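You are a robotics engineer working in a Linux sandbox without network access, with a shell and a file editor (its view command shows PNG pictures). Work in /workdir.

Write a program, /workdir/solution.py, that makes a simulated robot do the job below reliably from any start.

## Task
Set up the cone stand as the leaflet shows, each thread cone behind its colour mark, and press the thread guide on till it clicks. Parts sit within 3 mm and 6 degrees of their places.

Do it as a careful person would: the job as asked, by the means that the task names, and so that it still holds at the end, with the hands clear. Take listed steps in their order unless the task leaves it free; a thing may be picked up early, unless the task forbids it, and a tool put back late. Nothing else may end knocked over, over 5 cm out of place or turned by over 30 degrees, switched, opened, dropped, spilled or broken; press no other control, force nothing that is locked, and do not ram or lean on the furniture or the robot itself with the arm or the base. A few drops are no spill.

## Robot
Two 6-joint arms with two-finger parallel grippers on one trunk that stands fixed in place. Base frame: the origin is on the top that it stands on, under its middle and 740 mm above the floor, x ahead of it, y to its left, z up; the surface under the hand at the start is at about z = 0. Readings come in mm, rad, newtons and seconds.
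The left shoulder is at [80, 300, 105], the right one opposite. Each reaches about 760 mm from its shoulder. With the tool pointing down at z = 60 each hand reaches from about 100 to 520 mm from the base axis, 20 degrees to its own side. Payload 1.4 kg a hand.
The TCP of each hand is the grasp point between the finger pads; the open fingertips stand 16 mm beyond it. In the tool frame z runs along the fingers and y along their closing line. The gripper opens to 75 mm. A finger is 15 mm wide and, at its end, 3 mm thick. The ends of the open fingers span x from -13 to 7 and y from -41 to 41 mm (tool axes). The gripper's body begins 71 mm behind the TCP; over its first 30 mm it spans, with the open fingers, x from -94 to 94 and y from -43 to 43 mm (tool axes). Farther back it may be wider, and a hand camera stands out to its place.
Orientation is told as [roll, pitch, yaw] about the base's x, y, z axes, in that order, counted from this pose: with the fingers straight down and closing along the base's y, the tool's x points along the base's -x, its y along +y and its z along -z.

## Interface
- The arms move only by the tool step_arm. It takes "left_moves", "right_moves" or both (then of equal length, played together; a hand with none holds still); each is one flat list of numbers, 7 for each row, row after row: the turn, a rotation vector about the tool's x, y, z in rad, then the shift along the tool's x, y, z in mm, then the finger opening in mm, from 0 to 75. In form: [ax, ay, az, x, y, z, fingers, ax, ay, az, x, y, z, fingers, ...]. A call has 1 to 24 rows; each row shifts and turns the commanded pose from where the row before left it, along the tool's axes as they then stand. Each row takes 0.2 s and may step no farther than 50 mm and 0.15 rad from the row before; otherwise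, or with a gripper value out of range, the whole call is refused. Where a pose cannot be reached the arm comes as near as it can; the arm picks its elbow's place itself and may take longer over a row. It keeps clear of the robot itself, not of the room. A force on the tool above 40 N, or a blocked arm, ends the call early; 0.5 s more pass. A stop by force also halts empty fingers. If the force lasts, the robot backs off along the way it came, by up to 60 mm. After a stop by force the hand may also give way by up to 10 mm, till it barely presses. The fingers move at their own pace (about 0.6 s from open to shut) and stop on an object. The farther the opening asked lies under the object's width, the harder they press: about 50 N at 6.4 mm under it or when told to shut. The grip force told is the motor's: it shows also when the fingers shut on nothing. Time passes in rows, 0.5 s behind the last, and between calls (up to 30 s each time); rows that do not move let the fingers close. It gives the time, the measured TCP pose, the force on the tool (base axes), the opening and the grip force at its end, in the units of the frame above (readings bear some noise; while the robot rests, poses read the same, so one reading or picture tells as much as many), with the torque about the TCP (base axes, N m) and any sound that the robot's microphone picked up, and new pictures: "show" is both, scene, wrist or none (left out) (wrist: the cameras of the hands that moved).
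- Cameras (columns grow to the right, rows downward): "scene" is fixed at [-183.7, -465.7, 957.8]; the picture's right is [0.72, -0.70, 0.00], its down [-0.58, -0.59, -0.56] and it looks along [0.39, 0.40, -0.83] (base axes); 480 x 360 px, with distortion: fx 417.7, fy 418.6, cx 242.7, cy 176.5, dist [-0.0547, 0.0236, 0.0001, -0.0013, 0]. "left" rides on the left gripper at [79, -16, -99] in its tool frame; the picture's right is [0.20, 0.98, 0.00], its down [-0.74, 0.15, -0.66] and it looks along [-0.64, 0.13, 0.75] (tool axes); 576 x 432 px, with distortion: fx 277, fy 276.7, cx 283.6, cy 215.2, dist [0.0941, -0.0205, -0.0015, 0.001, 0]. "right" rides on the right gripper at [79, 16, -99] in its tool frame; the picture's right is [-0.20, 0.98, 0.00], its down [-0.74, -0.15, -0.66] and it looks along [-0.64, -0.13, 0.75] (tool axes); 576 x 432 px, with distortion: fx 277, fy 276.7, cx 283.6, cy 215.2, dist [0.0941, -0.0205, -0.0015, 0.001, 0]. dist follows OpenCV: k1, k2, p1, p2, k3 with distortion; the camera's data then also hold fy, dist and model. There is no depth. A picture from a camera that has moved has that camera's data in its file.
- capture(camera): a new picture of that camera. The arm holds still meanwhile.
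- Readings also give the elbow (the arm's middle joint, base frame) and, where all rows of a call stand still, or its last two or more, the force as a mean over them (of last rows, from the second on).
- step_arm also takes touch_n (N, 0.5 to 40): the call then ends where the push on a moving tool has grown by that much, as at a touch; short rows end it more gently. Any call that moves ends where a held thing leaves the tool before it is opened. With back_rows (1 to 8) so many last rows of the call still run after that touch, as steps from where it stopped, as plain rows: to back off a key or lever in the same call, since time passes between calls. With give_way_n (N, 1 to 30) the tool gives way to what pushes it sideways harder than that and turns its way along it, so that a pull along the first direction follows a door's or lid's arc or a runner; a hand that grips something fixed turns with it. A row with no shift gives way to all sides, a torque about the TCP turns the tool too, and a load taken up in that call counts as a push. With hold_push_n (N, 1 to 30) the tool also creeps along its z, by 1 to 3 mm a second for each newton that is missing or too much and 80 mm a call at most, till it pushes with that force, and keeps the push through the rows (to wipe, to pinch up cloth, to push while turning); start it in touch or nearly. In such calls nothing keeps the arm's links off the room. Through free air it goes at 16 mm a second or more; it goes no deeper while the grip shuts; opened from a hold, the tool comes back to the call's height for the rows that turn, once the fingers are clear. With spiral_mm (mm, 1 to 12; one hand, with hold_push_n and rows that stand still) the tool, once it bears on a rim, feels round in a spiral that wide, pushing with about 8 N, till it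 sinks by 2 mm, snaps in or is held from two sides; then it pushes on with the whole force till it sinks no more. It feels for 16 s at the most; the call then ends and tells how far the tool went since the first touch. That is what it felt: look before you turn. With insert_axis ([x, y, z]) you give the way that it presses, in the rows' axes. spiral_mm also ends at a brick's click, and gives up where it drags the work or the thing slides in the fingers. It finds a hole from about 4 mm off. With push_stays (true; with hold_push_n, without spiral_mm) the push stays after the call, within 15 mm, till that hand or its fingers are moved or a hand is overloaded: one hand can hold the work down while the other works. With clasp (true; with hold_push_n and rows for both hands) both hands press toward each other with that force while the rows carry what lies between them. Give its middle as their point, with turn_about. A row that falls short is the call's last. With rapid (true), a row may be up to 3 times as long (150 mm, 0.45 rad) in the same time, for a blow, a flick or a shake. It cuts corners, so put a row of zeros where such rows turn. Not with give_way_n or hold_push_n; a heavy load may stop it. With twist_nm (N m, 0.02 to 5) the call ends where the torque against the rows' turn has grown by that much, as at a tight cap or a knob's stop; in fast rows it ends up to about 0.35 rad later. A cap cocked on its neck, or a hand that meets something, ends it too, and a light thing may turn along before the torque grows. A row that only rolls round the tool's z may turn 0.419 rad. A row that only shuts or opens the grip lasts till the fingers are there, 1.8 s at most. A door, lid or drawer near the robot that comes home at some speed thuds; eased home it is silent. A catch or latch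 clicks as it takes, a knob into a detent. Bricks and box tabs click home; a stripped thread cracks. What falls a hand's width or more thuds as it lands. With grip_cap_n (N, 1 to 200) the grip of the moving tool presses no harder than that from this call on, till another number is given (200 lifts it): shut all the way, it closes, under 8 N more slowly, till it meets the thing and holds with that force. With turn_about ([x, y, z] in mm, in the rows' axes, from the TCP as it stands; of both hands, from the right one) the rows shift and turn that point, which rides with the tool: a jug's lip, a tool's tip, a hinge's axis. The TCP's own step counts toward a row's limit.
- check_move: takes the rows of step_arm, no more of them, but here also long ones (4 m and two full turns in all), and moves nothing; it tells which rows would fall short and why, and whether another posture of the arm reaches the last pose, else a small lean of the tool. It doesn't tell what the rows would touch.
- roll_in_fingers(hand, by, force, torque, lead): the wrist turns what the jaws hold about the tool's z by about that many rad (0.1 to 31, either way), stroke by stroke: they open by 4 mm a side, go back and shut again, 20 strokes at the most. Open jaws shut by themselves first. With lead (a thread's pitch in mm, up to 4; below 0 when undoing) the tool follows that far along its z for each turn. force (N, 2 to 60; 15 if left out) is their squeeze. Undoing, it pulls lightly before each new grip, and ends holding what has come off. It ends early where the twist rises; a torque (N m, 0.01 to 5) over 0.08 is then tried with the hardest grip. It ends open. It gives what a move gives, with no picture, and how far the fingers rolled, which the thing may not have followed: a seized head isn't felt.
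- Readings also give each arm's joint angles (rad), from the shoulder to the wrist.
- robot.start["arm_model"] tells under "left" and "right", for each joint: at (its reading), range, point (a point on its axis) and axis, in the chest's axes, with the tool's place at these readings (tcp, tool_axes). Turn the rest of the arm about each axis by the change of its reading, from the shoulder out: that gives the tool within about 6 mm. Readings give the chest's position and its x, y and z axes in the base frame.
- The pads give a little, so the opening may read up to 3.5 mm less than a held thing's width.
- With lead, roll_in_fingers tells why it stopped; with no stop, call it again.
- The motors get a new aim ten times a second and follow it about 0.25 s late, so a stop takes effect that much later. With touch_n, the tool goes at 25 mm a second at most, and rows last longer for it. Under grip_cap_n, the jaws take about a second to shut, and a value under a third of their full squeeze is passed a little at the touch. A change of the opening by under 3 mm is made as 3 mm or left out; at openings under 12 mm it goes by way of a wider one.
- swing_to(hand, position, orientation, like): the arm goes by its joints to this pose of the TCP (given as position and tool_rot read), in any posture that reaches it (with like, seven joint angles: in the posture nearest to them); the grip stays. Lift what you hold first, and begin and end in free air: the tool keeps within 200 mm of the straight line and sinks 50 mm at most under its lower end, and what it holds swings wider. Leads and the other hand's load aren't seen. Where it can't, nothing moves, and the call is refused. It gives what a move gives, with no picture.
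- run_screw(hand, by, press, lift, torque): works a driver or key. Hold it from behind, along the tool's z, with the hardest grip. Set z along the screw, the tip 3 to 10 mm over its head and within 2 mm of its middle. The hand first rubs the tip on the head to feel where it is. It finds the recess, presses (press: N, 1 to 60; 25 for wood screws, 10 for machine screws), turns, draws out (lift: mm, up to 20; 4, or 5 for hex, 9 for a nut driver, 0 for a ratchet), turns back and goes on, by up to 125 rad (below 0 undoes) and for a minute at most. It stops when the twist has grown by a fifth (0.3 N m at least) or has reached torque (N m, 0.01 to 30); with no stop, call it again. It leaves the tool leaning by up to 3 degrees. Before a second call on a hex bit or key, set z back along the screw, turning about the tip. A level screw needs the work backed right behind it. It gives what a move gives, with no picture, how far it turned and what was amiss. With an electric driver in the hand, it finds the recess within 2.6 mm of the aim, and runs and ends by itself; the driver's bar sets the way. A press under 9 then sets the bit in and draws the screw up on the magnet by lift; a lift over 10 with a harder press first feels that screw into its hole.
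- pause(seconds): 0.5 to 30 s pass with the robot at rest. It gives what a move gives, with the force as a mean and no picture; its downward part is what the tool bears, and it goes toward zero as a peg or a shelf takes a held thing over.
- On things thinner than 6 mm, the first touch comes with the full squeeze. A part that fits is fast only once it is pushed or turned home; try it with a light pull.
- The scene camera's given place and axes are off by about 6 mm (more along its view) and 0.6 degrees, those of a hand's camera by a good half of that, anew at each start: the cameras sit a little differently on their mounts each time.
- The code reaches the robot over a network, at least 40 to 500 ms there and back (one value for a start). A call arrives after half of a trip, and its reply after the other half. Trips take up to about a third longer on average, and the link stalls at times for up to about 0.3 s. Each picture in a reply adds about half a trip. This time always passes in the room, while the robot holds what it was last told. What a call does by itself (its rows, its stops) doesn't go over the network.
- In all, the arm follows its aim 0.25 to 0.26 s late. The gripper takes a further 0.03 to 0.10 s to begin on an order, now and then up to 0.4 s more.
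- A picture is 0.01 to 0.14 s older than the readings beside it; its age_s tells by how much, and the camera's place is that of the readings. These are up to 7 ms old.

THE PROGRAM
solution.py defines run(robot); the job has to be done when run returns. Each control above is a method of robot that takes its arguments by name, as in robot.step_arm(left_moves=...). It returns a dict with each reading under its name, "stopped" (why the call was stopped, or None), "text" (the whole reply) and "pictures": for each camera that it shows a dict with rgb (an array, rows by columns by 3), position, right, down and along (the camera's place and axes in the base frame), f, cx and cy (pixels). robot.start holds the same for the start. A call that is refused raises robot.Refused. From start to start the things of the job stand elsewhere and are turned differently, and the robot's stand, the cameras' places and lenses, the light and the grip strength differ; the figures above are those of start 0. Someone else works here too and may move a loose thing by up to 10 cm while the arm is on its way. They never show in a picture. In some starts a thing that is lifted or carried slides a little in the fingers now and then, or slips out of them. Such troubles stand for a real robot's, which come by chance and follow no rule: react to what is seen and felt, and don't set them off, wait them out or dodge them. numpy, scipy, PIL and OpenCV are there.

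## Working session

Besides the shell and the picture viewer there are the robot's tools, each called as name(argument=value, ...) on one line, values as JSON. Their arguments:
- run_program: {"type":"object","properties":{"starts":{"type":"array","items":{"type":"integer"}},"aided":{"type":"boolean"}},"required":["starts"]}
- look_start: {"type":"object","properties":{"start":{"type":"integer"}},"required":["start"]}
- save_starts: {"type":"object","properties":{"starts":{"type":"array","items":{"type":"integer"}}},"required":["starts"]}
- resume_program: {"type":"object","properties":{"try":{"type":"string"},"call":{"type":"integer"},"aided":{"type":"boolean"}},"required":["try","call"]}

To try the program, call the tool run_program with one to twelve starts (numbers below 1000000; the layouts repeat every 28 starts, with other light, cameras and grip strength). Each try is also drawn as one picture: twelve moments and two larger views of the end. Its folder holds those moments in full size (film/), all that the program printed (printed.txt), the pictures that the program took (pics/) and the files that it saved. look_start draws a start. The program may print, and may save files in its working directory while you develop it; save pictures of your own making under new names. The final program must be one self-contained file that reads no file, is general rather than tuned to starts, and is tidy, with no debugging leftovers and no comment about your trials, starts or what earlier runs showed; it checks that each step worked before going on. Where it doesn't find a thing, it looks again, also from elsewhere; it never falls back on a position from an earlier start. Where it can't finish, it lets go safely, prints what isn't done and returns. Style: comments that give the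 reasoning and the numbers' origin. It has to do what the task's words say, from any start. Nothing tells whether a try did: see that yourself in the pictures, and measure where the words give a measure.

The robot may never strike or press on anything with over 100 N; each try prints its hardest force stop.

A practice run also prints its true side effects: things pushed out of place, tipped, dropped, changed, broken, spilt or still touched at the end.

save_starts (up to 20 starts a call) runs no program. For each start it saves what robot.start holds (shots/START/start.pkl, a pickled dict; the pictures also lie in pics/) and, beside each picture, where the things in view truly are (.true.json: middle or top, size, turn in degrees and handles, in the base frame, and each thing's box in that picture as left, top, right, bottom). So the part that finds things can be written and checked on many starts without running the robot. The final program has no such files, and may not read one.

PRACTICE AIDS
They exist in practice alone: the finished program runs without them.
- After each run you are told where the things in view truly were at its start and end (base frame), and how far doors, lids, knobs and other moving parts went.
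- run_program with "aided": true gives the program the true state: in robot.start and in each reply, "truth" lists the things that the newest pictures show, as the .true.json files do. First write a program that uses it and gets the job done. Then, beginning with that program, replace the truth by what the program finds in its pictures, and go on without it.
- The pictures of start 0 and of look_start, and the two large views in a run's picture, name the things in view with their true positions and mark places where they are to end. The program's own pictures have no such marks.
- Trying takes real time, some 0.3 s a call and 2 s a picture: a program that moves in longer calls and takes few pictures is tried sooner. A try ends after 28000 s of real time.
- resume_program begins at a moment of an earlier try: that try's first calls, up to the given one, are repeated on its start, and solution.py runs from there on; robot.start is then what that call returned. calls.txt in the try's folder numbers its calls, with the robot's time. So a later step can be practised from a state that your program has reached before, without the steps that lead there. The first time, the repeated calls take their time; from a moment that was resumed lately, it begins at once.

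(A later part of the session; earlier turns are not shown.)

```bash
cd /workdir; cat src/e_plans.py
```

```text
# ---------------------------------------------------------------- planning

BACK_OFF = 55.0      # the open hand comes and goes along its fingers by this much
LIFT = 35.0          # takes any part off its peg or out of its socket (26 mm at most)
HOVER = 22.0         # a part waits this far over the tip of its seat to be measured
SUNK = 2.5           # flat supports count as this much lower, since fingertips must come close to them
ROOMY = 20.0         # the gap wanted on the way between places


class Scene:
    """The arms and all things known, with the questions of where a hand may go."""

    def __init__(self, arms):
        self.arms, self.things = arms, []
        self.stand = None         # the base, once it is found
        self.floor = 0.0          # the level up to which things not yet found may reach
        self.walls = []
        self.random = np.random.default_rng(0)

    def of(self, kind):
        return [t for t in self.things if t.kind is kind]

    def update(self):
        """Mounted parts go with the base, and held ones with their hand."""
        for thing in self.things:
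            if thing.seat is not None:
                thing.place = self.stand.place @ thing.seat
        for arm in self.arms:
            if arm.load:
                arm.load.place = arm.tool @ inverse(arm.grip.tool)

    def loose(self):
        return [t for t in self.things if all(t is not arm.load for arm in self.arms)]

    def other(self, arm):
        return self.arms[arm is self.arms[0]]

    def fixtures(self, without=()):
        """The things, the arms' feet, and the pole of the scene camera between them."""
        solids = [lathe((50, 0), (50, 700), count=8) - 20 * X]
        solids += [lathe((55, 0), (55, 140), count=8) + arm.chain.foot for arm in self.arms]
        for thing in self.loose():
            if thing not in without:
                solids += [s - SUNK * UP * (k < thing.kind.flat) for k, s in enumerate(thing.solids())]
        return solids

    def obstacles(self, arm=None, without=(), also=()):
        """What a hand must keep clear of; given an arm, the other arm as it stands is among it."""
        solids = self.fixtures(without) + self.walls + [block(3000, 3000, -100, self.floor - SUNK), *also]
        if arm:
            other = self.other(arm)
            solids += [b[0] for b in other.bodies(other.q[None])]
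        return Obstacles(solids)

    def way(self, arm, goal):
        """Joint angles from where the arm is to `goal`, clear of everything; None if no such way is found.

        Tried are the straight way in joint space and ways bent at two points: first by raising the whole arm about
        its shoulder, then at random round the best so far.
        """
        start, obstacles = arm.q, self.obstacles(arm)
        length = norm((goal - start) * JOINT_REACH)
        t = np.linspace(0, 1, int(length / 22) + 10)
        t = 0.5 * t + 0.5 * t * t * (3 - 2 * t)         # gentler at both ends
        bends = np.array([np.interp(t, (0, 0.22, 0.78, 1), hat) for hat in ((0, 1, 0, 0), (0, 0, 1, 0))]).T
        ends = obstacles.gap(arm.bodies(np.array([start, goal])))
        wanted = np.minimum(ROOMY, np.minimum(ends[0] + 0.3 * length * t, ends[1] + 0.3 * length * (1 - t)))
        rooms = np.minimum(0.02, arm.room(np.array([start, goal])).min() - 1e-6)
        raises = np.zeros((16, 2, 6))
        raises[..., 1] = -grid((0.0, 0.1, 0.22, 0.4), (0.0, 0.1, 0.22, 0.4))
        best, best_cost, best_short = None, np.inf, np.inf
        for attempt in range(9):
            if attempt < 2:
                trials = raises[1:] if attempt else raises[:1]
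            else:
                trials = best + self.random.normal(size=(24, 2, 6)) * (0.15, 0.15, 0.2, 0.2, 0.15, 0.15) * (0.6 + attempt % 2)
            paths = start + np.outer(t, goal - start) + bends @ trials
            short = np.maximum(0, wanted - obstacles.gap(arm.bodies(paths.reshape(-1, 6))).reshape(len(paths), -1))
            cost = (short ** 2).sum(1) + 0.2 * norm(np.diff(paths, axis=1) * JOINT_REACH).sum(1)
            cost = cost + 1e6 * (arm.room(paths).min(1) < rooms)
            if cost.min() < best_cost:
                k = cost.argmin()
                best, best_cost, path = trials[k], cost[k], paths[k]
                best_short = (short[k] / np.maximum(wanted, 6)).max() if best_cost < 1e6 else np.inf
            if best_short < (0.15 if attempt < 3 else 0.4):
                break
        return path[1:] if best_short < 0.6 else None

    def viewpoints(self, arm, point, distance, seen=(), through=(), also=(), across=None, steep=0.65):
        """Joint angles from which the arm's camera has a free view of a point, best first.

        The point is put into the near half of the picture, which the fingers leave free. The things in `through`
        don't count as blocking the view, and the solids in `also` are kept clear of. Preferred are postures unlike
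        those in `seen`, lines of sight square to the direction `across`, and those whose sine is at least `steep`.
        """
        heading = np.arctan2(*(point - arm.chain.foot)[1::-1])
        ways = grid(np.arange(-75, 76, 15), (0, 10, 20, 30, 40, 50), (-20, 0, 20), (0.8, 1.0, 1.3, 1.7), (5, 18))
        tools = aimed(heading + ways[:, 0] * DEG, ways[:, 1] * DEG) @ about(X, ways[:, 2] * DEG)
        sight = (turn(np.outer(ways[:, 4] * DEG, X)) @ UP) * distance * ways[:, 3:4]
        tools = shifted(tools, point - where(tools @ arm.mount @ pose(sight)))
        eyes, q = where(tools @ arm.mount), arm.angles_for(tools)
        cost = arm.strain(tools) + 3 * np.log(ways[:, 3]) ** 2 + 0.3 * (ways[:, 4] < 10) + 0.1 * norm(q - arm.q)
        cost += 4 * np.maximum(0, steep - unit(eyes - point)[:, 2])
        for earlier in seen:
            cost += 2.5 * np.exp(-(norm(q - earlier) / 0.6) ** 2)
        if across is not None:
            cost += 2 * (unit(eyes - point) @ across) ** 2
        order = np.argsort(cost)[:np.isfinite(cost).sum()]
        other, obstacles = self.other(arm), self.obstacles(arm, also=also)
        screens = Obstacles(self.fixtures(through) + [b[0] for b in other.bodies(other.q[None], loaded=False)])
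        for batch in np.array_split(order, max(1, len(order) // 100)):
            if len(batch):
                line = np.stack([eyes[batch], point + 35 * unit(eyes[batch] - point)], 1)
                free = (obstacles.gap(arm.bodies(q[batch])) > ROOMY) & (screens.gap([line]) > 0)
                yield from q[batch[free]]

    def spare_places(self, thing, stances):
        """Poses on the bare table, within reach of both hands or where the part is, with room for it all round."""
        spots = np.vstack([grid(np.arange(110, 450, 30), np.arange(-330, 331, 30), (0,)), where(thing.place) * (1, 1, 0)])
        places = shifted(stances[None], spots[:, None]).reshape(-1, 4, 4)
        fixtures, solids = Obstacles(self.fixtures([thing])), [apply(places, s) for s in thing.kind.solids]
        gaps = np.minimum(fixtures.gap(solids[:1]), 2 * fixtures.gap(solids))       # a rod may reach over a tray
        return places[gaps > 14], (FAR - gaps[gaps > 14]) / FAR

    def route(self, thing, seat):
        """The next leg of the best way to bring a part, from where it lies or is held, to the pose `seat`; or None."""
        kind = thing.kind
        yaws = about(UP, circle(12))
        standing = [] if kind is MAST else HERE[None] if kind.round else yaws[:6]      # the mast would topple
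        toppled = [y @ s for s in kind.stances[1:2] for y in yaws]
        for stances in ([], standing, [*standing, *toppled]):
            spare, crowding = self.spare_places(thing, np.reshape(stances, (-1, 4, 4)))
            holds = Holds(self, thing, kind.grips, np.concatenate([[thing.place, seat], spare]))
            leg = holds.first_leg(np.r_[0, 0, RELAY_COST + crowding])
            if leg and (len(stances) or leg.cost < RELAY_COST):
                break
        return leg


Leg = namedtuple("Leg", "cost arm grip take give last")      # `take` and `give` are the tool's poses at its two ends
JOINT_REACH = np.array([400, 450, 350, 240, 170, 90])    # about how far the hand moves for a radian of each joint
RELAY_COST = 3.0                                         # as much as a grip with a very flat view


class Holds:
    """The costs of holding a part, by [place, arm, grip, turn]. Gaps are costly to check and added only on demand.

    Place 0 is where the part is, place 1 its seat, the others are on the table.
    """

    def __init__(self, scene, thing, grips, places):
        kind, holders = thing.kind, [arm for arm in scene.arms if arm.load is thing]
        self.scene, self.kind, self.places = scene, kind, places
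        self.grips = grips = [arm.grip for arm in holders] + grips
        self.obstacles, self.checked = scene.obstacles(without=[thing]), set()
        self.tools = places[:, None, None] @ kind.turns @ np.array([g.tool for g in grips])[:, None]
        self.rises = np.where(np.arange(len(places)) == 1, kind.depth + HOVER, LIFT)
        self.cost = np.full((len(places), 2) + self.tools.shape[1:3], np.inf)
        for a, arm in enumerate(scene.arms):
            cost = arm.strain(self.tools)
            near = np.isfinite(cost)
            for stop in self.stops(self.tools[near], self.rises[np.nonzero(near)[0]]):
                cost[near] += 0.5 * arm.strain(stop)
            self.cost[:, a] = cost + 0.3 * np.array([g.cost for g in grips])[:, None]
        self.cost[1:2] += np.array([g.cost for g in grips])[:, None]
        for arm in holders:       # a part in the hand can start out only as it is held
            self.cost[0] = np.inf
            self.cost[0, scene.arms.index(arm), 0] = 0
            self.checked |= {(0, 0), (0, 1)}

    @staticmethod
    def stops(tools, rises):
        return tools @ pose(-BACK_OFF * UP), shifted(tools, np.multiply.outer(rises, UP))

    def check(self, p, a):
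        """Adds the cost of narrow gaps at one place, for one arm; tells whether that was still to do."""
        if (p, a) in self.checked:
            return False
        self.checked.add((p, a))
        arm, cost = self.scene.arms[a], self.cost[p, a]
        for g, grip in enumerate(self.grips):
            near = np.isfinite(cost[g])
            if near.any():
                tools = self.tools[p, g, near]
                backed, raised = self.stops(tools, self.rises[p])
                swept = arm.angles_for(np.concatenate([tools, tools @ pose(-BACK_OFF / 2 * UP), backed, raised]))
                bodies = arm.bodies(swept, grip.width + self.kind.play, loaded=False)
                gap = self.obstacles.gap(bodies).reshape(4, -1).min(0)
                cost[g, near] += np.where(gap > 1.0, 2 * np.maximum(0, 1 - gap / 12) ** 2, np.inf)
        return True

    def first_leg(self, tolls):
        """The first leg of the cheapest chain of up to four from place 0 to place 1, or None."""
        while True:
            cost = self.cost.min(3).reshape(len(self.places), -1)
            rest = np.where(np.arange(len(cost)) == 1, 0, np.inf)       # cost from each place on to the seat
            links = []
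            for _ in range(4):
                arrive = cost + (rest + tolls)[:, None]
                arrive[0] = np.inf
                through = cost + arrive.min(0)
                links.append((through.argmin(1), arrive.argmin(0)))
                rest = np.where(np.arange(len(cost)) == 1, 0, through.min(1))
            if not np.isfinite(rest[0]):
                return None
            legs, p = [], 0
            for ways, ends in links[::-1]:
                if p != 1:
                    legs.append((p, *divmod(ways[p], len(self.grips)), ends[ways[p]]))
                    p = legs[-1][3]
            if not any([self.check(place, a) for p, a, _, end in legs for place in (p, end)]):
                _, a, g, end = legs[0]
                take, give = (self.tools[p, g, self.cost[p, a, g].argmin()] for p in (0, end))
                return Leg(rest[0], self.scene.arms[a], self.grips[g], take, give, end == 1)
```

```bash
cd /workdir; cat src/f_seeing.py src/g_job.py
```

```text
# ---------------------------------------------------------------- seeing

def fingers_kind(opening):
    """The fingers' outlines; farther back than these, the real fingers are rounded."""
    solids = finger_solids(opening)
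    keeps = (lambda p, eye: p[:, 2] > -10.4,
             lambda p, eye: (p[:, 2] < -11.8) & (p[:, 2] > np.where(p[:, 0] < -5, -24, -38)))
    return Kind("fingers", "dark", solids, [Outline(s, DARK, keep=keeps[k % 2]) for k, s in enumerate(solids)])


def levelled(place):
    return about(UP, yaw_of(place), where(place))


class Calibration:
    """Finds the arms' errors from sightings of things that stand on the table, all seen from several postures."""

    def __init__(self, arms):
        self.arms, self.sightings, self.cuts, self.cost = arms, [], set(), 0.0

    def add(self, view, landmark, seen):
        """A landmark that someone has moved shows as a jump in the misfit; its sightings are then cut in two."""
        weight = np.linalg.cholesky(np.linalg.inv(seen.doubt + spread((0.12, 0.12, 1e4 if seen.kind.round else 0.12), 0.6))).T
        self.sightings.append((view.arm, view.reading, landmark, inverse(view.camera) @ seen.place, weight))
        best = self.solve(self.cuts)
        if best[0] > self.cost + 30:
            options = [self.solve(self.cuts | {k}) for k, s in enumerate(self.sightings) if s[2] is landmark]
            best = min([(best[0] - 15, *best[1:])] + options[1:], key=lambda option: option[0])
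        self.cost, self.cuts, errors, places = best
        for arm, values in zip(self.arms, errors):
            arm.errors = values
        for (_, _, thing, _, _), place in zip(self.sightings, places):
            thing.place = place

    def solve(self, cuts):
        arms, readings, landmarks, seen, weights = zip(*self.sightings)
        readings, seen, weights = np.array(readings), np.array(seen), np.array(weights)
        keys = [(id(mark), sum(c <= k and landmarks[c] is mark for c in cuts)) for k, mark in enumerate(landmarks)]
        firsts = [keys.index(key) for key in dict.fromkeys(keys)]
        index = np.array([firsts.index(keys.index(key)) for key in keys])
        mine = [np.array([a is arm for a in arms]) for arm in self.arms]
        # A tray or the base lies flat on the table; a cone stands on its tray or, less likely, beside it.
        sizes = np.array([(1e-4, 1e-4, 1, 100, 100, 0.2) if landmarks[k].kind.flat else (0.01, 0.01, 1, 100, 100, 2)
                          for k in firsts])

        def believed(errors):
            cameras = np.empty_like(seen)
            for arm, rows, values in zip(self.arms, mine, errors):
                if rows.any():
                    cameras[rows] = arm.true_camera(readings[rows], values)
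            return cameras @ seen

        guesses = levelled(believed([arm.errors for arm in self.arms])[firsts])
        guesses[:, 2, 3] = [0 if landmarks[k].kind.flat else BOARD_TOP for k in firsts]
        split = 2 * len(ERROR_SIZES)

        def unpack(x):
            return x[:split].reshape(2, -1) * ERROR_SIZES, nudged(guesses, x[split:].reshape(-1, 6) * sizes)[index]

        def misfit(x):
            errors, places = unpack(x)
            return np.r_[(weights @ step_between(believed(errors), places)[..., None]).ravel(), x]

        start = np.r_[np.ravel([arm.errors / ERROR_SIZES for arm in self.arms]), np.zeros(sizes.size)]
        result = least_squares(misfit, start, loss="soft_l1", f_scale=3, x_scale="jac", ftol=1e-3, max_nfev=20)
        return (result.cost, cuts, *unpack(result.x))


UNKNOWN_HEIGHT = 120.0      # the cones' tops; only the mast and the leaflet are taller
TABLE = ((60, 640), (-780, 480))      # x and y of what the hands can reach on it


class Eyes:
    """Takes pictures and keeps the scene's things in line with them."""

    def __init__(self, robot, scene):
        self.robot, self.scene = robot, scene
        self.postures = {arm: [] for arm in scene.arms}      # from where each arm has looked round lately

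    def measure_mount(self, arm, picture):
        """The camera sits some 3 mm off its given place; the fingers in its picture show where."""
        fingers, = fit([View(picture, arm.given_mount)], [Thing(fingers_kind(arm.width), HERE, spread(0.3, 3.6))],
                       reaches=(14, 10, 7, 5, 3, 2))
        if fingers.support > arm.mount_support:
            arm.mount, arm.mount_support = inverse(fingers.place) @ arm.given_mount, fingers.support

    def picture(self, arm):
        picture = self.robot.capture(camera=arm.side)["pictures"][arm.side]
        arm.reading = camera_of(picture) @ inverse(arm.given_mount)
        if arm.mount_support < 0.85 and arm.width > 70:
            self.measure_mount(arm, picture)
        self.scene.update()
        view, other = View(picture, arm.camera), self.scene.other(arm)
        view.arm, view.reading = arm, arm.reading
        view.blot(view.free, [b[0] for b in arm.bodies(arm.q[None], loaded=False)[:5]], 4)
        view.blot(view.free, [b[0] for b in other.bodies(other.q[None], loaded=False)], 3)
        return view

    def travel(self, arm, goal):
        """Moves an arm to these joint angles if there is a clear way."""
        path = self.scene.way(arm, goal)
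        if path is not None and arm.follow(path)["stopped"]:
            raise Trouble(f"the {arm.side} arm was stopped on its way: {arm.reply['stopped']}")
        return path is not None

    def go_to_see(self, arm, point, distance, **wishes):
        """Brings an arm's camera before a point; tells whether that could be done."""
        return any(self.travel(arm, goal) for goal in islice(self.scene.viewpoints(arm, point, distance, **wishes), 3))

    def look_round(self, arm, point, count):
        """Up to `count` views of the things round a point, each from a new posture."""
        self.park(self.scene.other(arm))
        near = [t for t in self.scene.things if norm((where(t.place) - point)[:2]) < 100]
        for _ in range(count):
            if self.go_to_see(arm, point, 260, seen=self.postures[arm], through=near):
                self.postures[arm] = self.postures[arm][-7:] + [arm.q]
                yield self.picture(arm)

    def park(self, arm):
        """Folds an arm up at its own side, high over the trays."""
        tool = about(UP, arm.sign * 50 * DEG, arm.chain.foot) @ shifted(aimed(0, 32 * DEG), (190, 0, 225))
        if norm(arm.angles_for(tool) - arm.q) > 0.1:
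            self.travel(arm, arm.angles_for(tool))

    @staticmethod
    def candidates(views, kind, stances, known=(), area=TABLE):
        """Rough poses of a kind, best first; what the `known` things of the same look cover does not count."""
        greys = {"dark": ("dark",), "metal": ("dark", "pale", "metal"), "pale": ("pale",)}.get(kind.look, (kind.look,))
        alike = [s for t in known if t.kind.look in greys for s in t.solids()]
        images = [view.blot(view.likeness(kind.look), alike, 2) for view in views]
        spots = grid(*(np.arange(*ends, kind.pitch) for ends in area), (0,))
        if len(kind.cores) == 1 and not kind.flat:     # most spots are ruled out by the look of the middle alone
            centres = spots + apply(stances, kind.middle).mean(0)
            votes = np.array([view.lookup(image, view.local(centres)) / norm(view.local(centres)) ** 2
                              for view, image in zip(views, images)])
            spots = spots[votes.sum(0) > 0.1 * np.abs(votes).sum(0)]
        return sweep(views, images, kind, stances, spots, (10 if kind is GUIDE else 50) * DEG)    # its hub tells no heading

    def sight(self, view, kind, last=None):
        """A landmark in a single view whose camera may be degrees and centimetres off."""
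        if last is None:
            stances = kind.headed(HERE)
            middle, reach = where(view.camera) + 240 * unit(view.camera[:3, 2] * (1, 1, 0)), 230
        else:          # 100 mm for someone's doing, and some more for the arm's error
            stances = about(UP, yaw_of(last) + np.arange(-30, 31, 5) * DEG)[:1 if kind.round else None]
            middle, reach = where(last), 130
        guesses = self.candidates([view], kind, shifted(stances, BOARD_TOP * kind.round * UP),
                                  area=middle[:2, None] + (-reach, reach))
        found = [fit([view], [Thing(kind, guess, spread(4, 20))], reaches=(16, 11, 7, 5, 3, 2, 2))[0]
                 for guess in islice(guesses, 4)]
        best = max(found, key=lambda t: t.count * t.support, default=None)
        return best if best and best.support > 0.66 and best.count > (30 if kind.round else 70) else None

    def survey(self):
        """Finds the base, the pad tray and the cones, and calibrates both arms on them; returns the views."""
        scene, (left, right) = self.scene, self.scene.arms
        scene.floor = UNKNOWN_HEIGHT
        calibration, landmarks, views = Calibration(scene.arms), {}, []
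        plain, cones = base(), list(CONES.values())

        def study(view, kinds):
            views.append(view)
            for kind in kinds:
                view.camera = view.arm.camera
                found = self.sight(view, kind, landmarks[kind].place if kind in landmarks else None)
                if found:
                    if kind not in landmarks:
                        landmarks[kind] = Thing(kind, found.place)
                        scene.things.append(landmarks[kind])
                    calibration.add(view, landmarks[kind], found)

        def middle(kinds):
            return np.mean([apply(landmarks[k].place, k.middle) for k in kinds if k in landmarks], 0)

        for arm, kinds, heading in ((left, [FULL_TRAY], -15), (right, cones, -30), (right, [plain], 40)):
            for aside, radius in ((0, 130), (-28, 130), (28, 130), (0, 210), (-45, 190), (45, 190)):
                if not all(kind in landmarks for kind in kinds):
                    if self.travel(arm, arm.angles_for(arm.drawn_in((heading + aside) * DEG, radius))):
                        study(self.picture(arm), kinds)
            if not any(kind in landmarks for kind in kinds):
                raise Trouble(f"the {kinds[0].name} is not to be seen")
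        # The table stands in a corner, whose right wall is 235 mm or more past the middle of the cones. Till the
        # leaflet is found, a wider one is taken to stand close behind the base.
        scene.walls = [block(3000, 200, 0, 1000) + (middle(cones)[1] - 210 - 100) * Y,
                       LEAFLET.solids[0] * (1, 1.5, 1) + middle([plain]) + 140 * X]
        for arm, kinds, count in ((right, [plain], 4), (right, cones, 3), (right, [FULL_TRAY], 1), (left, [plain], 4),
                                  (left, [FULL_TRAY], 4)):
            for view in self.look_round(arm, middle(kinds), count):
                study(view, kinds)
        for view in views:
            view.camera = view.arm.true_camera(view.reading, view.arm.errors)
        scene.stand = landmarks[plain]
        return views

    def read_marks(self, views):
        """The colours of the base's marks, in the order of the spindles."""
        spots = apply(self.scene.stand.place, np.array([m.mean(0) for m in marks()]))
        likes = {colour: sum(v.lookup(v.likeness(colour), v.local(spots)) for v in views) for colour in CONES}
        return max(permutations(CONES), key=lambda order: sum(likes[colour][k] for k, colour in enumerate(order)))

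    def refine(self, views, kind, guess, others, doubt=None):
        """Fits one thing in the views that show it best."""
        if doubt is None:
            doubt = spread(10, 6) if isinstance(kind, Part) else spread((0.2, 0.2, 4), (8, 8, 0.7))
        chosen = [views[k] for k in clearest(views, apply(guess, np.vstack(kind.cores)), 3)]
        return fit(chosen or views[-1:], [Thing(kind, guess, doubt)], others, reaches=(10, 10, 7, 4, 3, 2))[0]

    def detect(self, views, kind, number, known, area=TABLE, stances=None):
        """Up to `number` things of a kind that the views show, besides the `known` things."""
        found = []

        def offer(thing, enough):
            """False fits have up to half of their outline met, true ones mostly over three quarters."""
            middle = apply(thing.place, kind.middle)
            apart = all(norm(middle - apply(t.place, t.kind.middle)) > 22 for t in known + found if t.kind.look == kind.look)
            if len(found) < number and apart and thing.support > enough and thing.count > 35:
                found.append(thing)

        for group in stances or [shifted(kind.headed(s), z * UP) for s in kind.stances for z in kind.levels]:
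            tried = []
            for guess in islice(self.candidates(views, kind, group, known + found, area), 30 if kind is GUIDE else 6 + 2 * number):
                tried.append(self.refine(views, kind, guess, known + found))
                offer(tried[-1], 0.8)
                if len(found) == number:
                    return found
            for thing in sorted(tried, key=lambda t: -t.support)[:2 * number]:
                offer(self.refine(views, kind, thing.place, known + found), 0.6)
            if len(found) == number:
                break
        return found

    def take_stock(self, views):
        """Finds all loose things anew in these views; returns the kinds of which some are missing."""
        scene = self.scene
        known = [t for t in scene.things if t is scene.stand or t.seat is not None or t not in scene.loose()]
        missing = []

        def seek(kind, number=1, near=None, **wishes):
            number -= sum(t.kind is kind for t in known)
            if near is not None:
                wishes["area"] = np.asarray(near)[:2, None] + (-130, 130)
            found = self.detect(views, kind, number, known, **wishes) if number else []
            known.extend(found)
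            if len(found) < number:
                missing.append(kind)
            return found

        def seek_board(kind, parts):
            """Boards are faint. They are sought near where they were, or near their parts, and else stay as known."""
            last = [t for t in scene.things if t.kind.name == kind.name]
            if last:
                stances = [about(UP, yaw_of(last[0].place) + np.arange(-30, 31, 5) * DEG)]
                if not seek(kind, near=where(last[0].place), stances=stances):
                    known.append(Thing(kind, last[0].place))
            elif any(t.kind in parts for t in known):
                seek(kind, near=np.mean([where(t.place) for t in known if t.kind in parts], 0))

        for kind in (PAD, HOLDER):
            seek(kind, len(SPINDLES))
        for kind in (*CONES.values(), GUIDE):
            seek(kind)
        for kind, parts in ((TRAY, [PAD]), (CONE_TRAY, list(CONES.values())), (REST, [GUIDE])):
            seek_board(kind, parts)
        if not any(t.kind is MAST for t in known):
            # Upright it mirrors the wood, but it can stand only in the tray's socket.
            standing = [self.refine(views, MAST, t.place @ pose(MAST_PLACE), known, spread(0.7, 1.5))
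                        for t in known if t.kind is TRAY]
            known += [t for t in standing if t.support > 0.5]
            seek(MAST, stances=[MAST.headed(MAST.stances[1])])
        seek(LEAFLET, near=where(scene.stand.place) + 230 * X, stances=[about(UP, np.arange(-40, 41, 5) * DEG)])
        scene.things = known
        return missing

    def measure(self, views, things):
        """Refits things that should be about where they are believed to be, and notes their poses."""
        scene = self.scene
        scene.update()
        doubts = [spread(0.7, 3) if t is scene.stand else spread(1.5 if t.kind is MAST else 4, 3) for t in things]
        found = fit(views, [Thing(t.kind, t.place, doubt) for t, doubt in zip(things, doubts)],
                    [t for t in scene.things if t not in things], reaches=(16, 12, 8, 5, 3, 2, 2))
        for thing, result in zip(things, found):
            if result.support < 0.5 or result.count < 25:
                raise Trouble(f"the {thing.kind.name} is not where it was")
        for thing, result in zip(things, found):
            thing.place = result.place
            for arm in scene.arms:
                if arm.load is thing:
                    arm.grip = Grip(0 * UP, inverse(thing.place) @ arm.tool, 0 * UP, arm.grip.width)
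        scene.update()
        return found


# ---------------------------------------------------------------- the job

TOUCH = 6.0        # the joints' friction alone stays under this in a slow straight move


class Job:
    def __init__(self, robot):
        self.arms = [Arm(robot, side) for side in ("left", "right")]
        self.scene = Scene(self.arms)
        self.eyes = Eyes(robot, self.scene)
        self.colours = None
        for arm in self.arms:
            self.eyes.measure_mount(arm, robot.start["pictures"][arm.side])

    def prepare(self):
        for arm in self.arms:      # straight up from between whatever is near, then back toward the shoulder
            arm.slide(shifted(aimed(yaw_of(arm.tool @ DOWNWARD), 15 * DEG), where(arm.tool) + 60 * UP))
            arm.slide(arm.drawn_in(arm.q[0], 170), 25)
        views = self.eyes.survey()
        self.colours = self.eyes.read_marks(views)
        self.scene.stand.kind = base(self.colours)
        self.stock(views[3:])

    def stock(self, views):
        missing = self.eyes.take_stock(views)
        self.scene.floor = 0.0
        if LEAFLET not in missing:
            del self.scene.walls[1:]

    def steps(self):
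        """The leaflet's steps: for each, the kinds of part and their poses on the base."""
        on_pad = PLATE_TOP + 8
        return [[(PAD, pose((u, 0, PLATE_TOP))) for u in SPINDLES],
                [(HOLDER, pose((u, 0, on_pad))) for u in SPINDLES],
                [(CONES[colour], pose((u, 0, on_pad))) for colour, u in zip(self.colours, SPINDLES)],
                [(MAST, pose(PLATE_TOP * UP))],
                [(GUIDE, pose((PLATE_TOP + 196 - GUIDE.depth) * UP))]]

    def open_seats(self):
        """The empty seats of the first step that is not done."""
        for step in self.steps():
            empty = [(kind, seat) for kind, seat in step
                     if not any(t.seat is not None and np.allclose(t.seat, seat) for t in self.scene.of(kind))]
            if empty:
                return empty
        return []

    def choose(self):
        """A part and a seat for it, with the first leg of its route.

        Far seats come first, so that no hand has to reach over mounted parts; near parts, for the same reason.
        """
        scene, best = self.scene, None
        pairs = [(thing, seat) for kind, seat in self.open_seats() for thing in scene.of(kind) if thing.seat is None]
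        pairs = [pair for pair in pairs if pair[0] not in scene.loose()] or pairs
        if not pairs:
            raise Trouble(f"the {self.open_seats()[0][0].name} is not to be seen")
        stock = np.mean([where(thing.place) for thing, _ in pairs], 0)
        pairs.sort(key=lambda pair: (-norm(where(scene.stand.place @ pair[1]) - stock), where(pair[0].place)[0]))
        for thing, seat in pairs:
            leg = scene.route(thing, scene.stand.place @ seat)
            if leg and (best is None or leg.cost < best[2].cost):
                best = thing, seat, leg
            if best and (best[2].last or best[2].cost < 2 * RELAY_COST):
                break
        if not best:
            raise Trouble(f"no way to bring the {pairs[0][0].kind.name} to its place")
        return best

    def advance(self):
        """Picks up a part unless one is held, and brings it to its seat or to a place on the way there."""
        thing, seat, leg = self.choose()
        if not leg.arm.load:
            self.pick(leg.arm, thing, leg.grip, leg.take)
            leg = self.scene.route(thing, self.scene.stand.place @ seat)
            if not leg:
                raise Trouble(f"the {thing.kind.name} sits askew in the hand")
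        if leg.last:
            self.put_on(leg.arm, seat, leg.give)
        else:
            self.set_down(leg.arm, leg.give)

    def go(self, arm, tool):
        other = self.scene.other(arm)
        self.eyes.park(other)
        if not self.eyes.travel(arm, arm.angles_for(tool)):
            raise Trouble(f"no clear way for the {arm.side} hand")
        arm.settle(tool, 1.5)

    def pick(self, arm, thing, grip, tool):
        kind = thing.kind
        arm.fingers(grip.width + kind.play)
        self.go(arm, tool @ pose(-BACK_OFF * UP))
        for _ in range(3):       # seen from here, the part's pose bears the same error as the hand's
            self.eyes.measure([self.eyes.picture(arm)], [thing])
            tool = kind.nearest(thing.place, arm.tool @ inverse(grip.tool)) @ grip.tool
            miss = norm(where(tool @ pose(-BACK_OFF * UP)) - where(arm.tool))
            arm.slide(tool @ pose(-BACK_OFF * UP))
            if miss < 5:
                break
        arm.settle(tool @ pose(-24 * UP), 1.0)
        if arm.feel(tool, TOUCH) > 3:
            raise Trouble(f"the fingers met something before the {kind.name}")
        arm.settle(tool, 0.8)
        arm.fingers(0, grip_cap_n=kind.squeeze)
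        if not grip.width - 6 < arm.width < grip.width + 3:
            raise Trouble(f"the fingers did not shut on the {kind.name}")
        arm.load, arm.grip = thing, Grip(0 * UP, inverse(thing.place) @ arm.tool, 0 * UP, grip.width)
        arm.slide(shifted(arm.tool, LIFT * UP), 5)
        self.eyes.measure([self.eyes.picture(arm)], [thing])

    def over(self, arm, seat, height):
        """The tool pose that holds the arm's load this high over its seat."""
        place = self.scene.stand.place @ pose(height * UP) @ seat
        return arm.load.kind.nearest(place, arm.tool @ inverse(arm.grip.tool)) @ arm.grip.tool

    def post_watcher(self, arm, seat):
        """Brings the other hand's camera to see the seat from the side, out of the carrying hand's way."""
        scene, kind = self.scene, arm.load.kind
        tip = apply(scene.stand.place @ seat, (kind.depth + HOVER / 2) * UP)
        seated = self.over(arm, seat, 0)
        way = arm.angles_for(np.array([self.over(arm, seat, kind.depth / 2), seated, seated @ pose(-BACK_OFF * UP)]))
        swept = [solid for body in arm.bodies(way, loaded=False) for solid in body]
        across = unit((tip - where(arm.camera)) * (1, 1, 0))
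        return self.eyes.go_to_see(scene.other(arm), tip, 150, also=swept, across=across, steep=0.45)

    def put_on(self, arm, seat, tool):
        scene, thing = self.scene, arm.load
        kind, depth = thing.kind, thing.kind.depth
        self.go(arm, shifted(tool, (depth + HOVER) * UP))
        cameras = [arm]
        for attempt in range(4):
            if len(cameras) == 1 and (attempt or not kind.round) and self.post_watcher(arm, seat):
                cameras.append(scene.other(arm))
            for _ in range(3):
                self.eyes.measure([self.eyes.picture(camera) for camera in cameras], [scene.stand, thing])
                miss = step_between(arm.tool, self.over(arm, seat, depth + HOVER))
                arm.settle(self.over(arm, seat, depth + HOVER), 1.0)
                if norm(miss[3:]) < 3 and norm(miss[:3]) < 2 * DEG:
                    break
            arm.settle(self.over(arm, seat, depth + 4), 0.4, 7)
            if arm.feel(self.over(arm, seat, depth - 12), TOUCH) < 6:
                break
            arm.slide(self.over(arm, seat, depth + HOVER))
        else:
            raise Trouble(f"the {kind.name} does not go on")
        arm.feel(self.over(arm, seat, 0.5), TOUCH)
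        self.release(arm)
        thing.place = kind.nearest(scene.stand.place @ seat, thing.place)
        self.eyes.measure([self.eyes.picture(camera) for camera in cameras], [scene.stand, thing])
        thing.seat = seat
        scene.update()

    def set_down(self, arm, tool):
        thing = arm.load
        self.go(arm, shifted(tool, LIFT * UP))
        place = tool @ inverse(arm.grip.tool)
        self.eyes.measure([self.eyes.picture(arm)], [thing])
        tool = thing.kind.nearest(place, thing.place) @ arm.grip.tool
        arm.settle(shifted(tool, 12 * UP), 1.0)
        arm.feel(shifted(tool, -4 * UP), 4)
        self.release(arm)
        self.eyes.measure([self.eyes.picture(arm)], [thing])

    def release(self, arm):
        self.scene.update()
        opening = arm.grip.width + arm.load.kind.play
        arm.load = None
        arm.fingers(opening)
        arm.slide(arm.tool @ pose(-BACK_OFF * UP), 8)

    def work(self):
        while self.open_seats():
            self.advance()


def run(robot):
    job = Job(robot)
    job.prepare()
    job.work()
```

```bash
cd /workdir; cat devtail.py devhooks.py replay.py det0.py build.py lib.py mont.py; cat devcfg.json
```

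```text
# ======== development harness (never part of the final file)
import pickle as _pk, time as _tm, os as _os, json as _js, traceback as _tb
np.set_printoptions(suppress=True,precision=2,linewidth=200)
_LOG=[None]
def L(*a):
    print(*a,file=_LOG[0],flush=True)
class Recorder:
    def __init__(s,robot,n=0):
        s.r=robot;s.start=robot.start;s.Refused=robot.Refused;s.n=n;s.f=open('calls.pkl','wb');s.truth={};s.keep(None,{},robot.start)
    def keep(s,m,k,r):
        d=dict(r);d['pictures']={c:{a:b for a,b in p.items() if a!='rgb'} for c,p in (r.get('pictures') or {}).items()}
        _pk.dump((s.n,m,k,d),s.f);s.f.flush()
    def __getattr__(s,m):
        def call(**k):
            r=getattr(s.r,m)(**k);s.n+=1;s.keep(m,k,r);_note(s.n,m,k,r);return r
        return call
class Replayer:
    class Refused(Exception): pass
    def __init__(s,run):
        s.run=run;s.calls=[];f=open(run+'/calls.pkl','rb')
        try:
            while 1: s.calls.append(_pk.load(f))
        except EOFError: pass
        import glob as _g
        fs=sorted(_g.glob(run+'/pics/*.png'),key=lambda f:int(f.split('/')[-1].split('_')[0]));s.file={}
        for c in ('scene','left','right'):
            for n,f in zip([n for n,m,k,d in s.calls if c in d['pictures']],[f for f in fs if f.endswith(c+'.png')]): s.file[n,c]=f
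        s.i=0;s.n=s.calls[0][0];s.start=s.load(0)
    def load(s,i):
        n,m,k,d=s.calls[i]
        for c,p in d['pictures'].items(): p['rgb']=cv2.imread(s.file[n,c])[...,::-1].copy()
        return d
    def __getattr__(s,m):
        def call(**k):
            s.i+=1
            if s.i>=len(s.calls) or s.calls[s.i][1]!=m or set(k)!=set(s.calls[s.i][2]) or k.get('camera')!=s.calls[s.i][2].get('camera'): raise SystemExit('replay diverges at %d'%s.i)
            s.n=s.calls[s.i][0];r=s.load(s.i);_note(s.n,m,k,r);return r
        return call
_R=[None];_TRUTH=[]
def _note(n,m,k,r):
    _TRUTH[:]=r.get('truth') or _TRUTH
    if m=='capture': return
    h='left' if 'left_moves' in k or k.get('hand')=='left' else 'right'
    o={a:b for a,b in k.items() if 'moves' not in a};rows=np.reshape(k.get(h+'_moves',[0]*7),(-1,7))
    extra=[l for l in r['text'].split('\n') if any(w in l.lower() for w in('sound','click','thud','short','slid','heard'))]
    if _CFG.get('calls') or r['stopped'] or extra: L('  #%d %s %dr'%(n,h[0],len(rows)),np.round(r[h+'_position'],1),'F',r[h+'_force'],'w',r[h+'_opening'],r[h+'_gripper_force'],o or '',r['stopped'] or '',*[e[:200] for e in extra])
_CFG={}
def overlay(views,things,others,name):
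    ims=[]
    for v in views[:3]:
        im=cv2.resize((255*(v.rgb/255)**.8*(.7+.3*v.free[...,None])).astype(np.uint8),None,fx=2,fy=2,interpolation=cv2.INTER_CUBIC)
        ts=things if v is views[0] else _fit([v],[Thing(t.kind,t.place,VIEW_DOUBT) for t in things],others,(4,2))
        for t in ts:
            e=Edges(v,t.kind.outlines,t.place,t.kind.screens(v,t.place,[(o.kind,o.place) for o in [*ts,*others] if o is not t]));off,seen=e.measure(2)
            for p,ok in zip(e.pixels,seen&(abs(off)<.9)): cv2.circle(im,tuple(np.round(((p+.5)*2-.5)*8).astype(int)),11,(0,255,0) if ok else (255,0,0),-1,cv2.LINE_AA,3)
        ims.append(im[::-1,::-1])
    cv2.imwrite(name,np.hstack(ims)[...,::-1],[cv2.IMWRITE_JPEG_QUALITY,88])
def brief(t): return '%s %s y%.1f l%.1f s%.2f n%d'%(t.kind.name,where(t.place).round(1),yaw_of(t.place)/DEG,lean_of(t.place)/DEG,t.support,t.count)
_fit=fit;_FITS=[]
def fit(views,things,others=(),*a,**k):
    out=_fit(views,things,others,*a,**k)
    for t in out: t.made=(views,out,[Thing(o.kind,o.place) for o in others])
    if _CFG.get('fits'): L('     fit@%d v%d'%(_R[0].n,len(views)),' | '.join(brief(t) for t in out))
    return out
def show(t,tag=''):
    if _CFG.get('draw') and hasattr(t,'made'):
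        _os.makedirs(_CFG.get('dir','ov'),exist_ok=True);overlay(*t.made,'%s/%03d_%s%s.jpg'%(_CFG.get('dir','ov'),_R[0].n,t.kind.name.replace(' ','_'),tag))
def after(cls,name,f):
    g=getattr(cls,name)
    def h(*a,**k):
        t=_tm.process_time();r=g(*a,**k);f(r,_tm.process_time()-t,*a,**k);return r
    setattr(cls,name,h)
exec(open('/workdir/devhooks.py').read())
_run=run
def run(robot):
    _CFG.update(_js.load(open('/workdir/devcfg.json')));_LOG[0]=open('dev.log','w')
    _js.dump(_CFG,open('cfg.json','w'));_R[0]=Recorder(robot,_CFG.get('resume',[0,0])[1]);t=_tm.time()
    try: devrun(_R[0])
    except Exception: L(_tb.format_exc());print(_tb.format_exc()[-100:])
    L('real %.0f s cpu %.0f s calls %d'%(_tm.time()-t,_tm.process_time(),_R[0].n))
def zoom(views,t,others=(),size=300,refit=True):
    ims=[]
    for v in views:
        th=_fit([v],[Thing(t.kind,t.place,VIEW_DOUBT)],others,(4,2,2))[0] if refit and v is not views[0] else t
        c=v.pixels(v.local(apply(th.place,np.vstack(t.kind.cores))));m=(c.min(0)+c.max(0))/2;k=size/(np.ptp(c,axis=0).max()*1.35)
        M=np.array([[-k,0,size/2+k*m[0]],[0,-k,size/2+k*m[1]]]);im=cv2.warpAffine((255*(v.rgb/255)**.6*(.7+.3*v.free[...,None])).astype(np.uint8),M,(size,size),flags=cv2.INTER_CUBIC)
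        e=Edges(v,t.kind.outlines,th.place,t.kind.screens(v,th.place,[(o.kind,o.place) for o in others if o is not t]));off,seen=e.measure(2)
        for p,ok in zip(e.pixels@M[:,:2].T+M[:,2],seen&(abs(off)<.9)): cv2.circle(im,tuple(np.round(p*8).astype(int)),12,(0,255,0) if ok else (255,0,0),-1,cv2.LINE_AA,3)
        ims.append(im[...,::-1])
    return ims
def _cal(r,t,self,view,landmark,seen):
    if _CFG.get('cal') or self.cuts: L('cal #%d %s'%(_R[0].n,view.arm.side[0]),brief(seen),'-> cost %.0f'%self.cost,self.cuts or '',where(landmark.place).round(1),'%.1fs'%t)
    self.n=getattr(self,'n',0)+1;_CFG['calinfo']='%d sightings cost %.0f'%(self.n,self.cost)
after(Calibration,'add',_cal)
after(Eyes,'sight',lambda r,t,self,view,kind,*a:None if r or kind.round else L('no sight #%d'%_R[0].n,kind.name,'%.1fs'%t))
after(Scene,'way',lambda r,t,self,arm,goal:L('  way',arm.side,'none' if r is None else len(r),'%.1fs'%t) if r is None or t>4 else None)
after(Eyes,'survey',lambda r,t,self:L('survey #%d'%_R[0].n,_CFG['calinfo'],'mounts',*['%.2f'%a.mount_support for a in self.scene.arms],*[a.errors[:6]/DEG for a in self.scene.arms]))
def _stock(r,t,self,views):
    L('stock #%d %d views %.0fs missing'%(_R[0].n,len(views),t),[k.name for k in r])
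    L('   ','; '.join('%s %s l%.0f s%.2f'%(t.kind.name.replace('thread ','').replace('cone h','h').replace('felt ',''),apply(t.place,t.kind.middle).round().astype(int),lean_of(t.place)/DEG,t.support) for t in self.scene.things if t.seat is None))
after(Eyes,'take_stock',_stock)
_measure=Eyes.measure;_LAST=[None]
def measure(self,views,things,*a,**k):
    self.scene.update();before=[t.place for t in things];tag=''
    try: return _measure(self,views,things,*a,**k)
    except Trouble: tag=' FAIL';raise
    finally:
        vs,out,others=_LAST[0]
        L('  see #%d v%d'%(_R[0].n,len(views)),' | '.join('%s d%s %.1fdeg s%.2f n%d'%(t.kind.name.split()[-1],(where(t.place)-where(b)).round(1),norm(step_between(b,t.place)[:3])/DEG,t.support,t.count) for t,b in zip(out,before)),
          'rel %s %s'%((lambda d:(where(d).round(1),(d[:2,2]/DEG).round(1)))(inverse(out[0].place)@out[1].place)) if len(out)==2 else 'at %s'%where(out[0].place).round(1),tag)
        if _CFG.get('draw'): show(out[-1])
Eyes.measure=measure
_fit2=fit
def fit(views,things,others=(),*a,**k):
    out=_fit2(views,things,others,*a,**k);_LAST[0]=out[0].made;return out
def _tilt(tool): return np.degrees(np.arccos(-tool[2,2]))
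after(Job,'choose',lambda r,t,self:L('== #%d %.0fs'%(_R[0].n,self.arms[0].reply['clock']),r[0].kind.name,where(r[0].place).round(),'->',where(r[1]),r[2].arm.side,'cost %.1f'%r[2].cost,'tilt %.0f'%_tilt(r[2].take),'' if r[2].last else 'RELAY %s'%where(r[2].give).round(),'%.1fs'%t))
after(Arm,'feel',lambda r,t,self,goal,force:L('  feel #%d short %.1f'%(_R[0].n,r),'miss',(where(self.tool)-where(goal)).round(1),'F',self.reply[self.side+'_force']))
after(Arm,'fingers',lambda r,t,self,o,**k:L('  grip #%d'%_R[0].n,self.width,r[self.side+'_gripper_force']) if o==0 else None)
after(Job,'post_watcher',lambda r,t,self,*a:L('  watcher',r,'%.1fs'%t))
def _kinds(job): return {k.name:k for k in [PAD,HOLDER,MAST,GUIDE,TRAY,CONE_TRAY,REST,LEAFLET,*CONES.values(),base(job.colours)]}
def snapshot(job):
    sc=job.scene
    d=dict(start={k:v for k,v in _CFG['start'].items() if k!='pictures'},colours=job.colours,walls=sc.walls,floor=sc.floor,things=[(t.kind.name,t.place,t.seat) for t in sc.things],
      arms=[dict({k:getattr(a,k) for k in('errors','mount','given_mount','mount_support','opening','reading','width','reply')},load=sc.things.index(a.load) if a.load else None,grip=a.grip and a.grip.__dict__) for a in job.arms])
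    for a in d['arms']: a['reply']={k:v for k,v in a['reply'].items() if k!='pictures'}
    _os.makedirs('snap',exist_ok=True);_pk.dump(d,open('snap/%d.pkl'%_R[0].n,'wb'))
def restore(robot,path):
    d=_pk.load(open(path,'rb'));_CFG['start']=d['start'];real=robot.start;mm=Eyes.measure_mount;Eyes.measure_mount=lambda *a:None
    robot.start=dict(d['start'],pictures={s:dict(position=(0,0,0),right=X,down=Y,along=UP) for s in('left','right')});job=Job(robot);robot.start=real;Eyes.measure_mount=mm
    sc=job.scene;job.colours=d['colours'];sc.walls=d['walls'];sc.floor=d['floor'];K=_kinds(job)
    for n,p,s in d['things']: t=Thing(K[n],p);t.seat=s;sc.things.append(t)
    sc.stand=[t for t in sc.things if t.kind.name=='base'][0]
    for a,x in zip(job.arms,d['arms']):
        a.__dict__.update(x);a.load=None if x['load'] is None else sc.things[x['load']]
        if x['grip']: a.grip=Grip.__new__(Grip);a.grip.__dict__.update(x['grip'])
    return job
_advance=Job.advance
class Enough(BaseException): pass
def advance(self):
    if not isinstance(_R[0],Replayer): snapshot(self)
    _CFG['count']=_CFG.get('count',0)+1
    if _CFG['count']>_CFG.get('limit',999): raise Enough
    _advance(self)
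Job.advance=advance
def devrun(robot):
    _CFG['start']=robot.start
    try:
        if _CFG.get('resume'):
            import glob as _g
            run_,n=_CFG['resume'];job=restore(robot,_g.glob('/workdir/runs/%s*/snap/%d.pkl'%(run_,n))[0]);robot.n=n
            exec(_CFG.get('code',''),dict(globals(),job=job));job.work()
        else: _run(robot)
    except Enough: L('limit reached')
exec(open("/workdir/lib.py").read())
exec(open('/workdir/devtail.py').read())
_LOG[0]=sys.stdout;_CFG.update(dir='/workdir/v/ov');_CFG.update({a:1 for a in sys.argv[2:]})
_R[0]=Replayer(glob.glob('/workdir/runs/'+sys.argv[1]+'*')[0])
if _os.path.exists(_R[0].run+'/cfg.json'): _CFG.update({k:v for k,v in _js.load(open(_R[0].run+'/cfg.json')).items() if k in('resume','code','limit')})
if __name__=='__main__': devrun(_R[0])
exec(open('/workdir/lib.py').read())
exec(open('/workdir/devtail.py').read())
import os
def dataset(run):
    """survey views of a run, cached"""
    R=Replayer(glob.glob('/workdir/runs/'+run+'*')[0]);_R[0]=R;_LOG[0]=sys.stdout
    job=Job(R);log=open(R.run+'/dev.log').read()
    return R,job
def views_of(run):
    _LOG[0]=open('/dev/null','w')
    R=Replayer(glob.glob('/workdir/runs/'+run+'*')[0]);_R[0]=R;job=Job(R);e=job.eyes;sc=job.scene
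    cache=R.run+'/cal.pkl';views=[];caps=[i for i,c in enumerate(R.calls) if c[1]=='capture'][:24]
    for i in caps:
        for a in job.arms:
            j=max(k for k in range(i) if a.side+'_position' in R.calls[k][3]);a.note(R.calls[j][3])
        R.i=i-1;arm=job.arms[R.calls[i][2]['camera']=='right'];views.append(e.picture(arm))
    if not os.path.exists(cache):
        cal=Calibration(job.arms);lm={};plain=base()
        for v in views:
            for k in ([FULL_TRAY] if v.arm.side=='left' or plain in lm else [])+(list(CONES.values()) if v.arm.side=='right' else [])+([plain] if len(lm)>3 else []):
                v.camera=v.arm.true_camera(v.reading,v.arm.errors);f=e.sight(v,k,lm[k].place if k in lm else None)
                if f: lm.setdefault(k,Thing(k,f.place));cal.add(v,lm[k],f)
        pickle.dump(([a.errors for a in job.arms],{k.name:t.place for k,t in lm.items()}),open(cache,'wb'))
    err,lm=pickle.load(open(cache,'rb'))
    for a,x in zip(job.arms,err): a.errors=x
    for v in views: v.camera=v.arm.true_camera(v.reading,v.arm.errors)
    sc.stand=Thing(base(),lm['base']);_LOG[0]=sys.stdout
    return job,views,lm
if __name__=='__main__':
  for run in sys.argv[1].split(','):
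    job,views,lm=views_of(run);e=job.eyes;sc=job.scene;_CFG.update({a:1 for a in sys.argv[2:]})
    sc.things=[sc.stand,Thing(FULL_TRAY,lm['pad tray'])];t=time.time();print(e.read_marks(views[3:]))
    print('missing',[k.name for k in e.take_stock(views[3:])],'%.0fs'%(time.time()-t))
    for t in sc.things: print('  ',brief(t))
    ims=[zoom(t.made[0][:1],t,t.made[2],200)[0] for t in sc.things if hasattr(t,'made')];ims+=[ims[0]*0]*(-len(ims)%9)
    cv2.imwrite('v/m_%s.png'%run,np.vstack([np.hstack(ims[k:k+9]) for k in range(0,len(ims),9)]))
import glob,sys
s=''.join(open(f).read() for f in sorted(glob.glob('/workdir/src/*.py')))
if 'final' not in sys.argv: s+=open('/workdir/devtail.py').read()
open('/workdir/solution.py','w').write(s);compile(s,'solution.py','exec');print(s.count('\n'),'lines')
import glob,pickle,json,sys,time
for _f in sorted(glob.glob('/workdir/src/*.py')): exec(compile(open(_f).read(),_f,'exec'))
np.set_printoptions(suppress=True,precision=2,linewidth=180)
import sys
from PIL import Image, ImageDraw
def mont(files,out,cols=3,scale=1.0,rot=True,crop=None):
    ims=[]
    for f in files:
        im=Image.open(f).convert('RGB')
        if crop: im=im.crop(crop)
        if rot and ('left' in f or 'right' in f): im=im.rotate(180)
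        if scale!=1: im=im.resize((int(im.width*scale),int(im.height*scale)),Image.LANCZOS)
        ImageDraw.Draw(im).text((3,3),f.split('/')[-1],fill=(255,255,0)); ims.append(im)
    w=max(i.width for i in ims);h=max(i.height for i in ims)
    W=Image.new('RGB',(w*min(cols,len(ims)),h*((len(ims)+cols-1)//cols)))
    for j,im in enumerate(ims): W.paste(im,((j%cols)*w,(j//cols)*h))
    W.save(out)
if __name__=='__main__':
    mont(sys.argv[4:],sys.argv[1],int(sys.argv[2]),float(sys.argv[3]))
{"draw":1,"limit":6}
```

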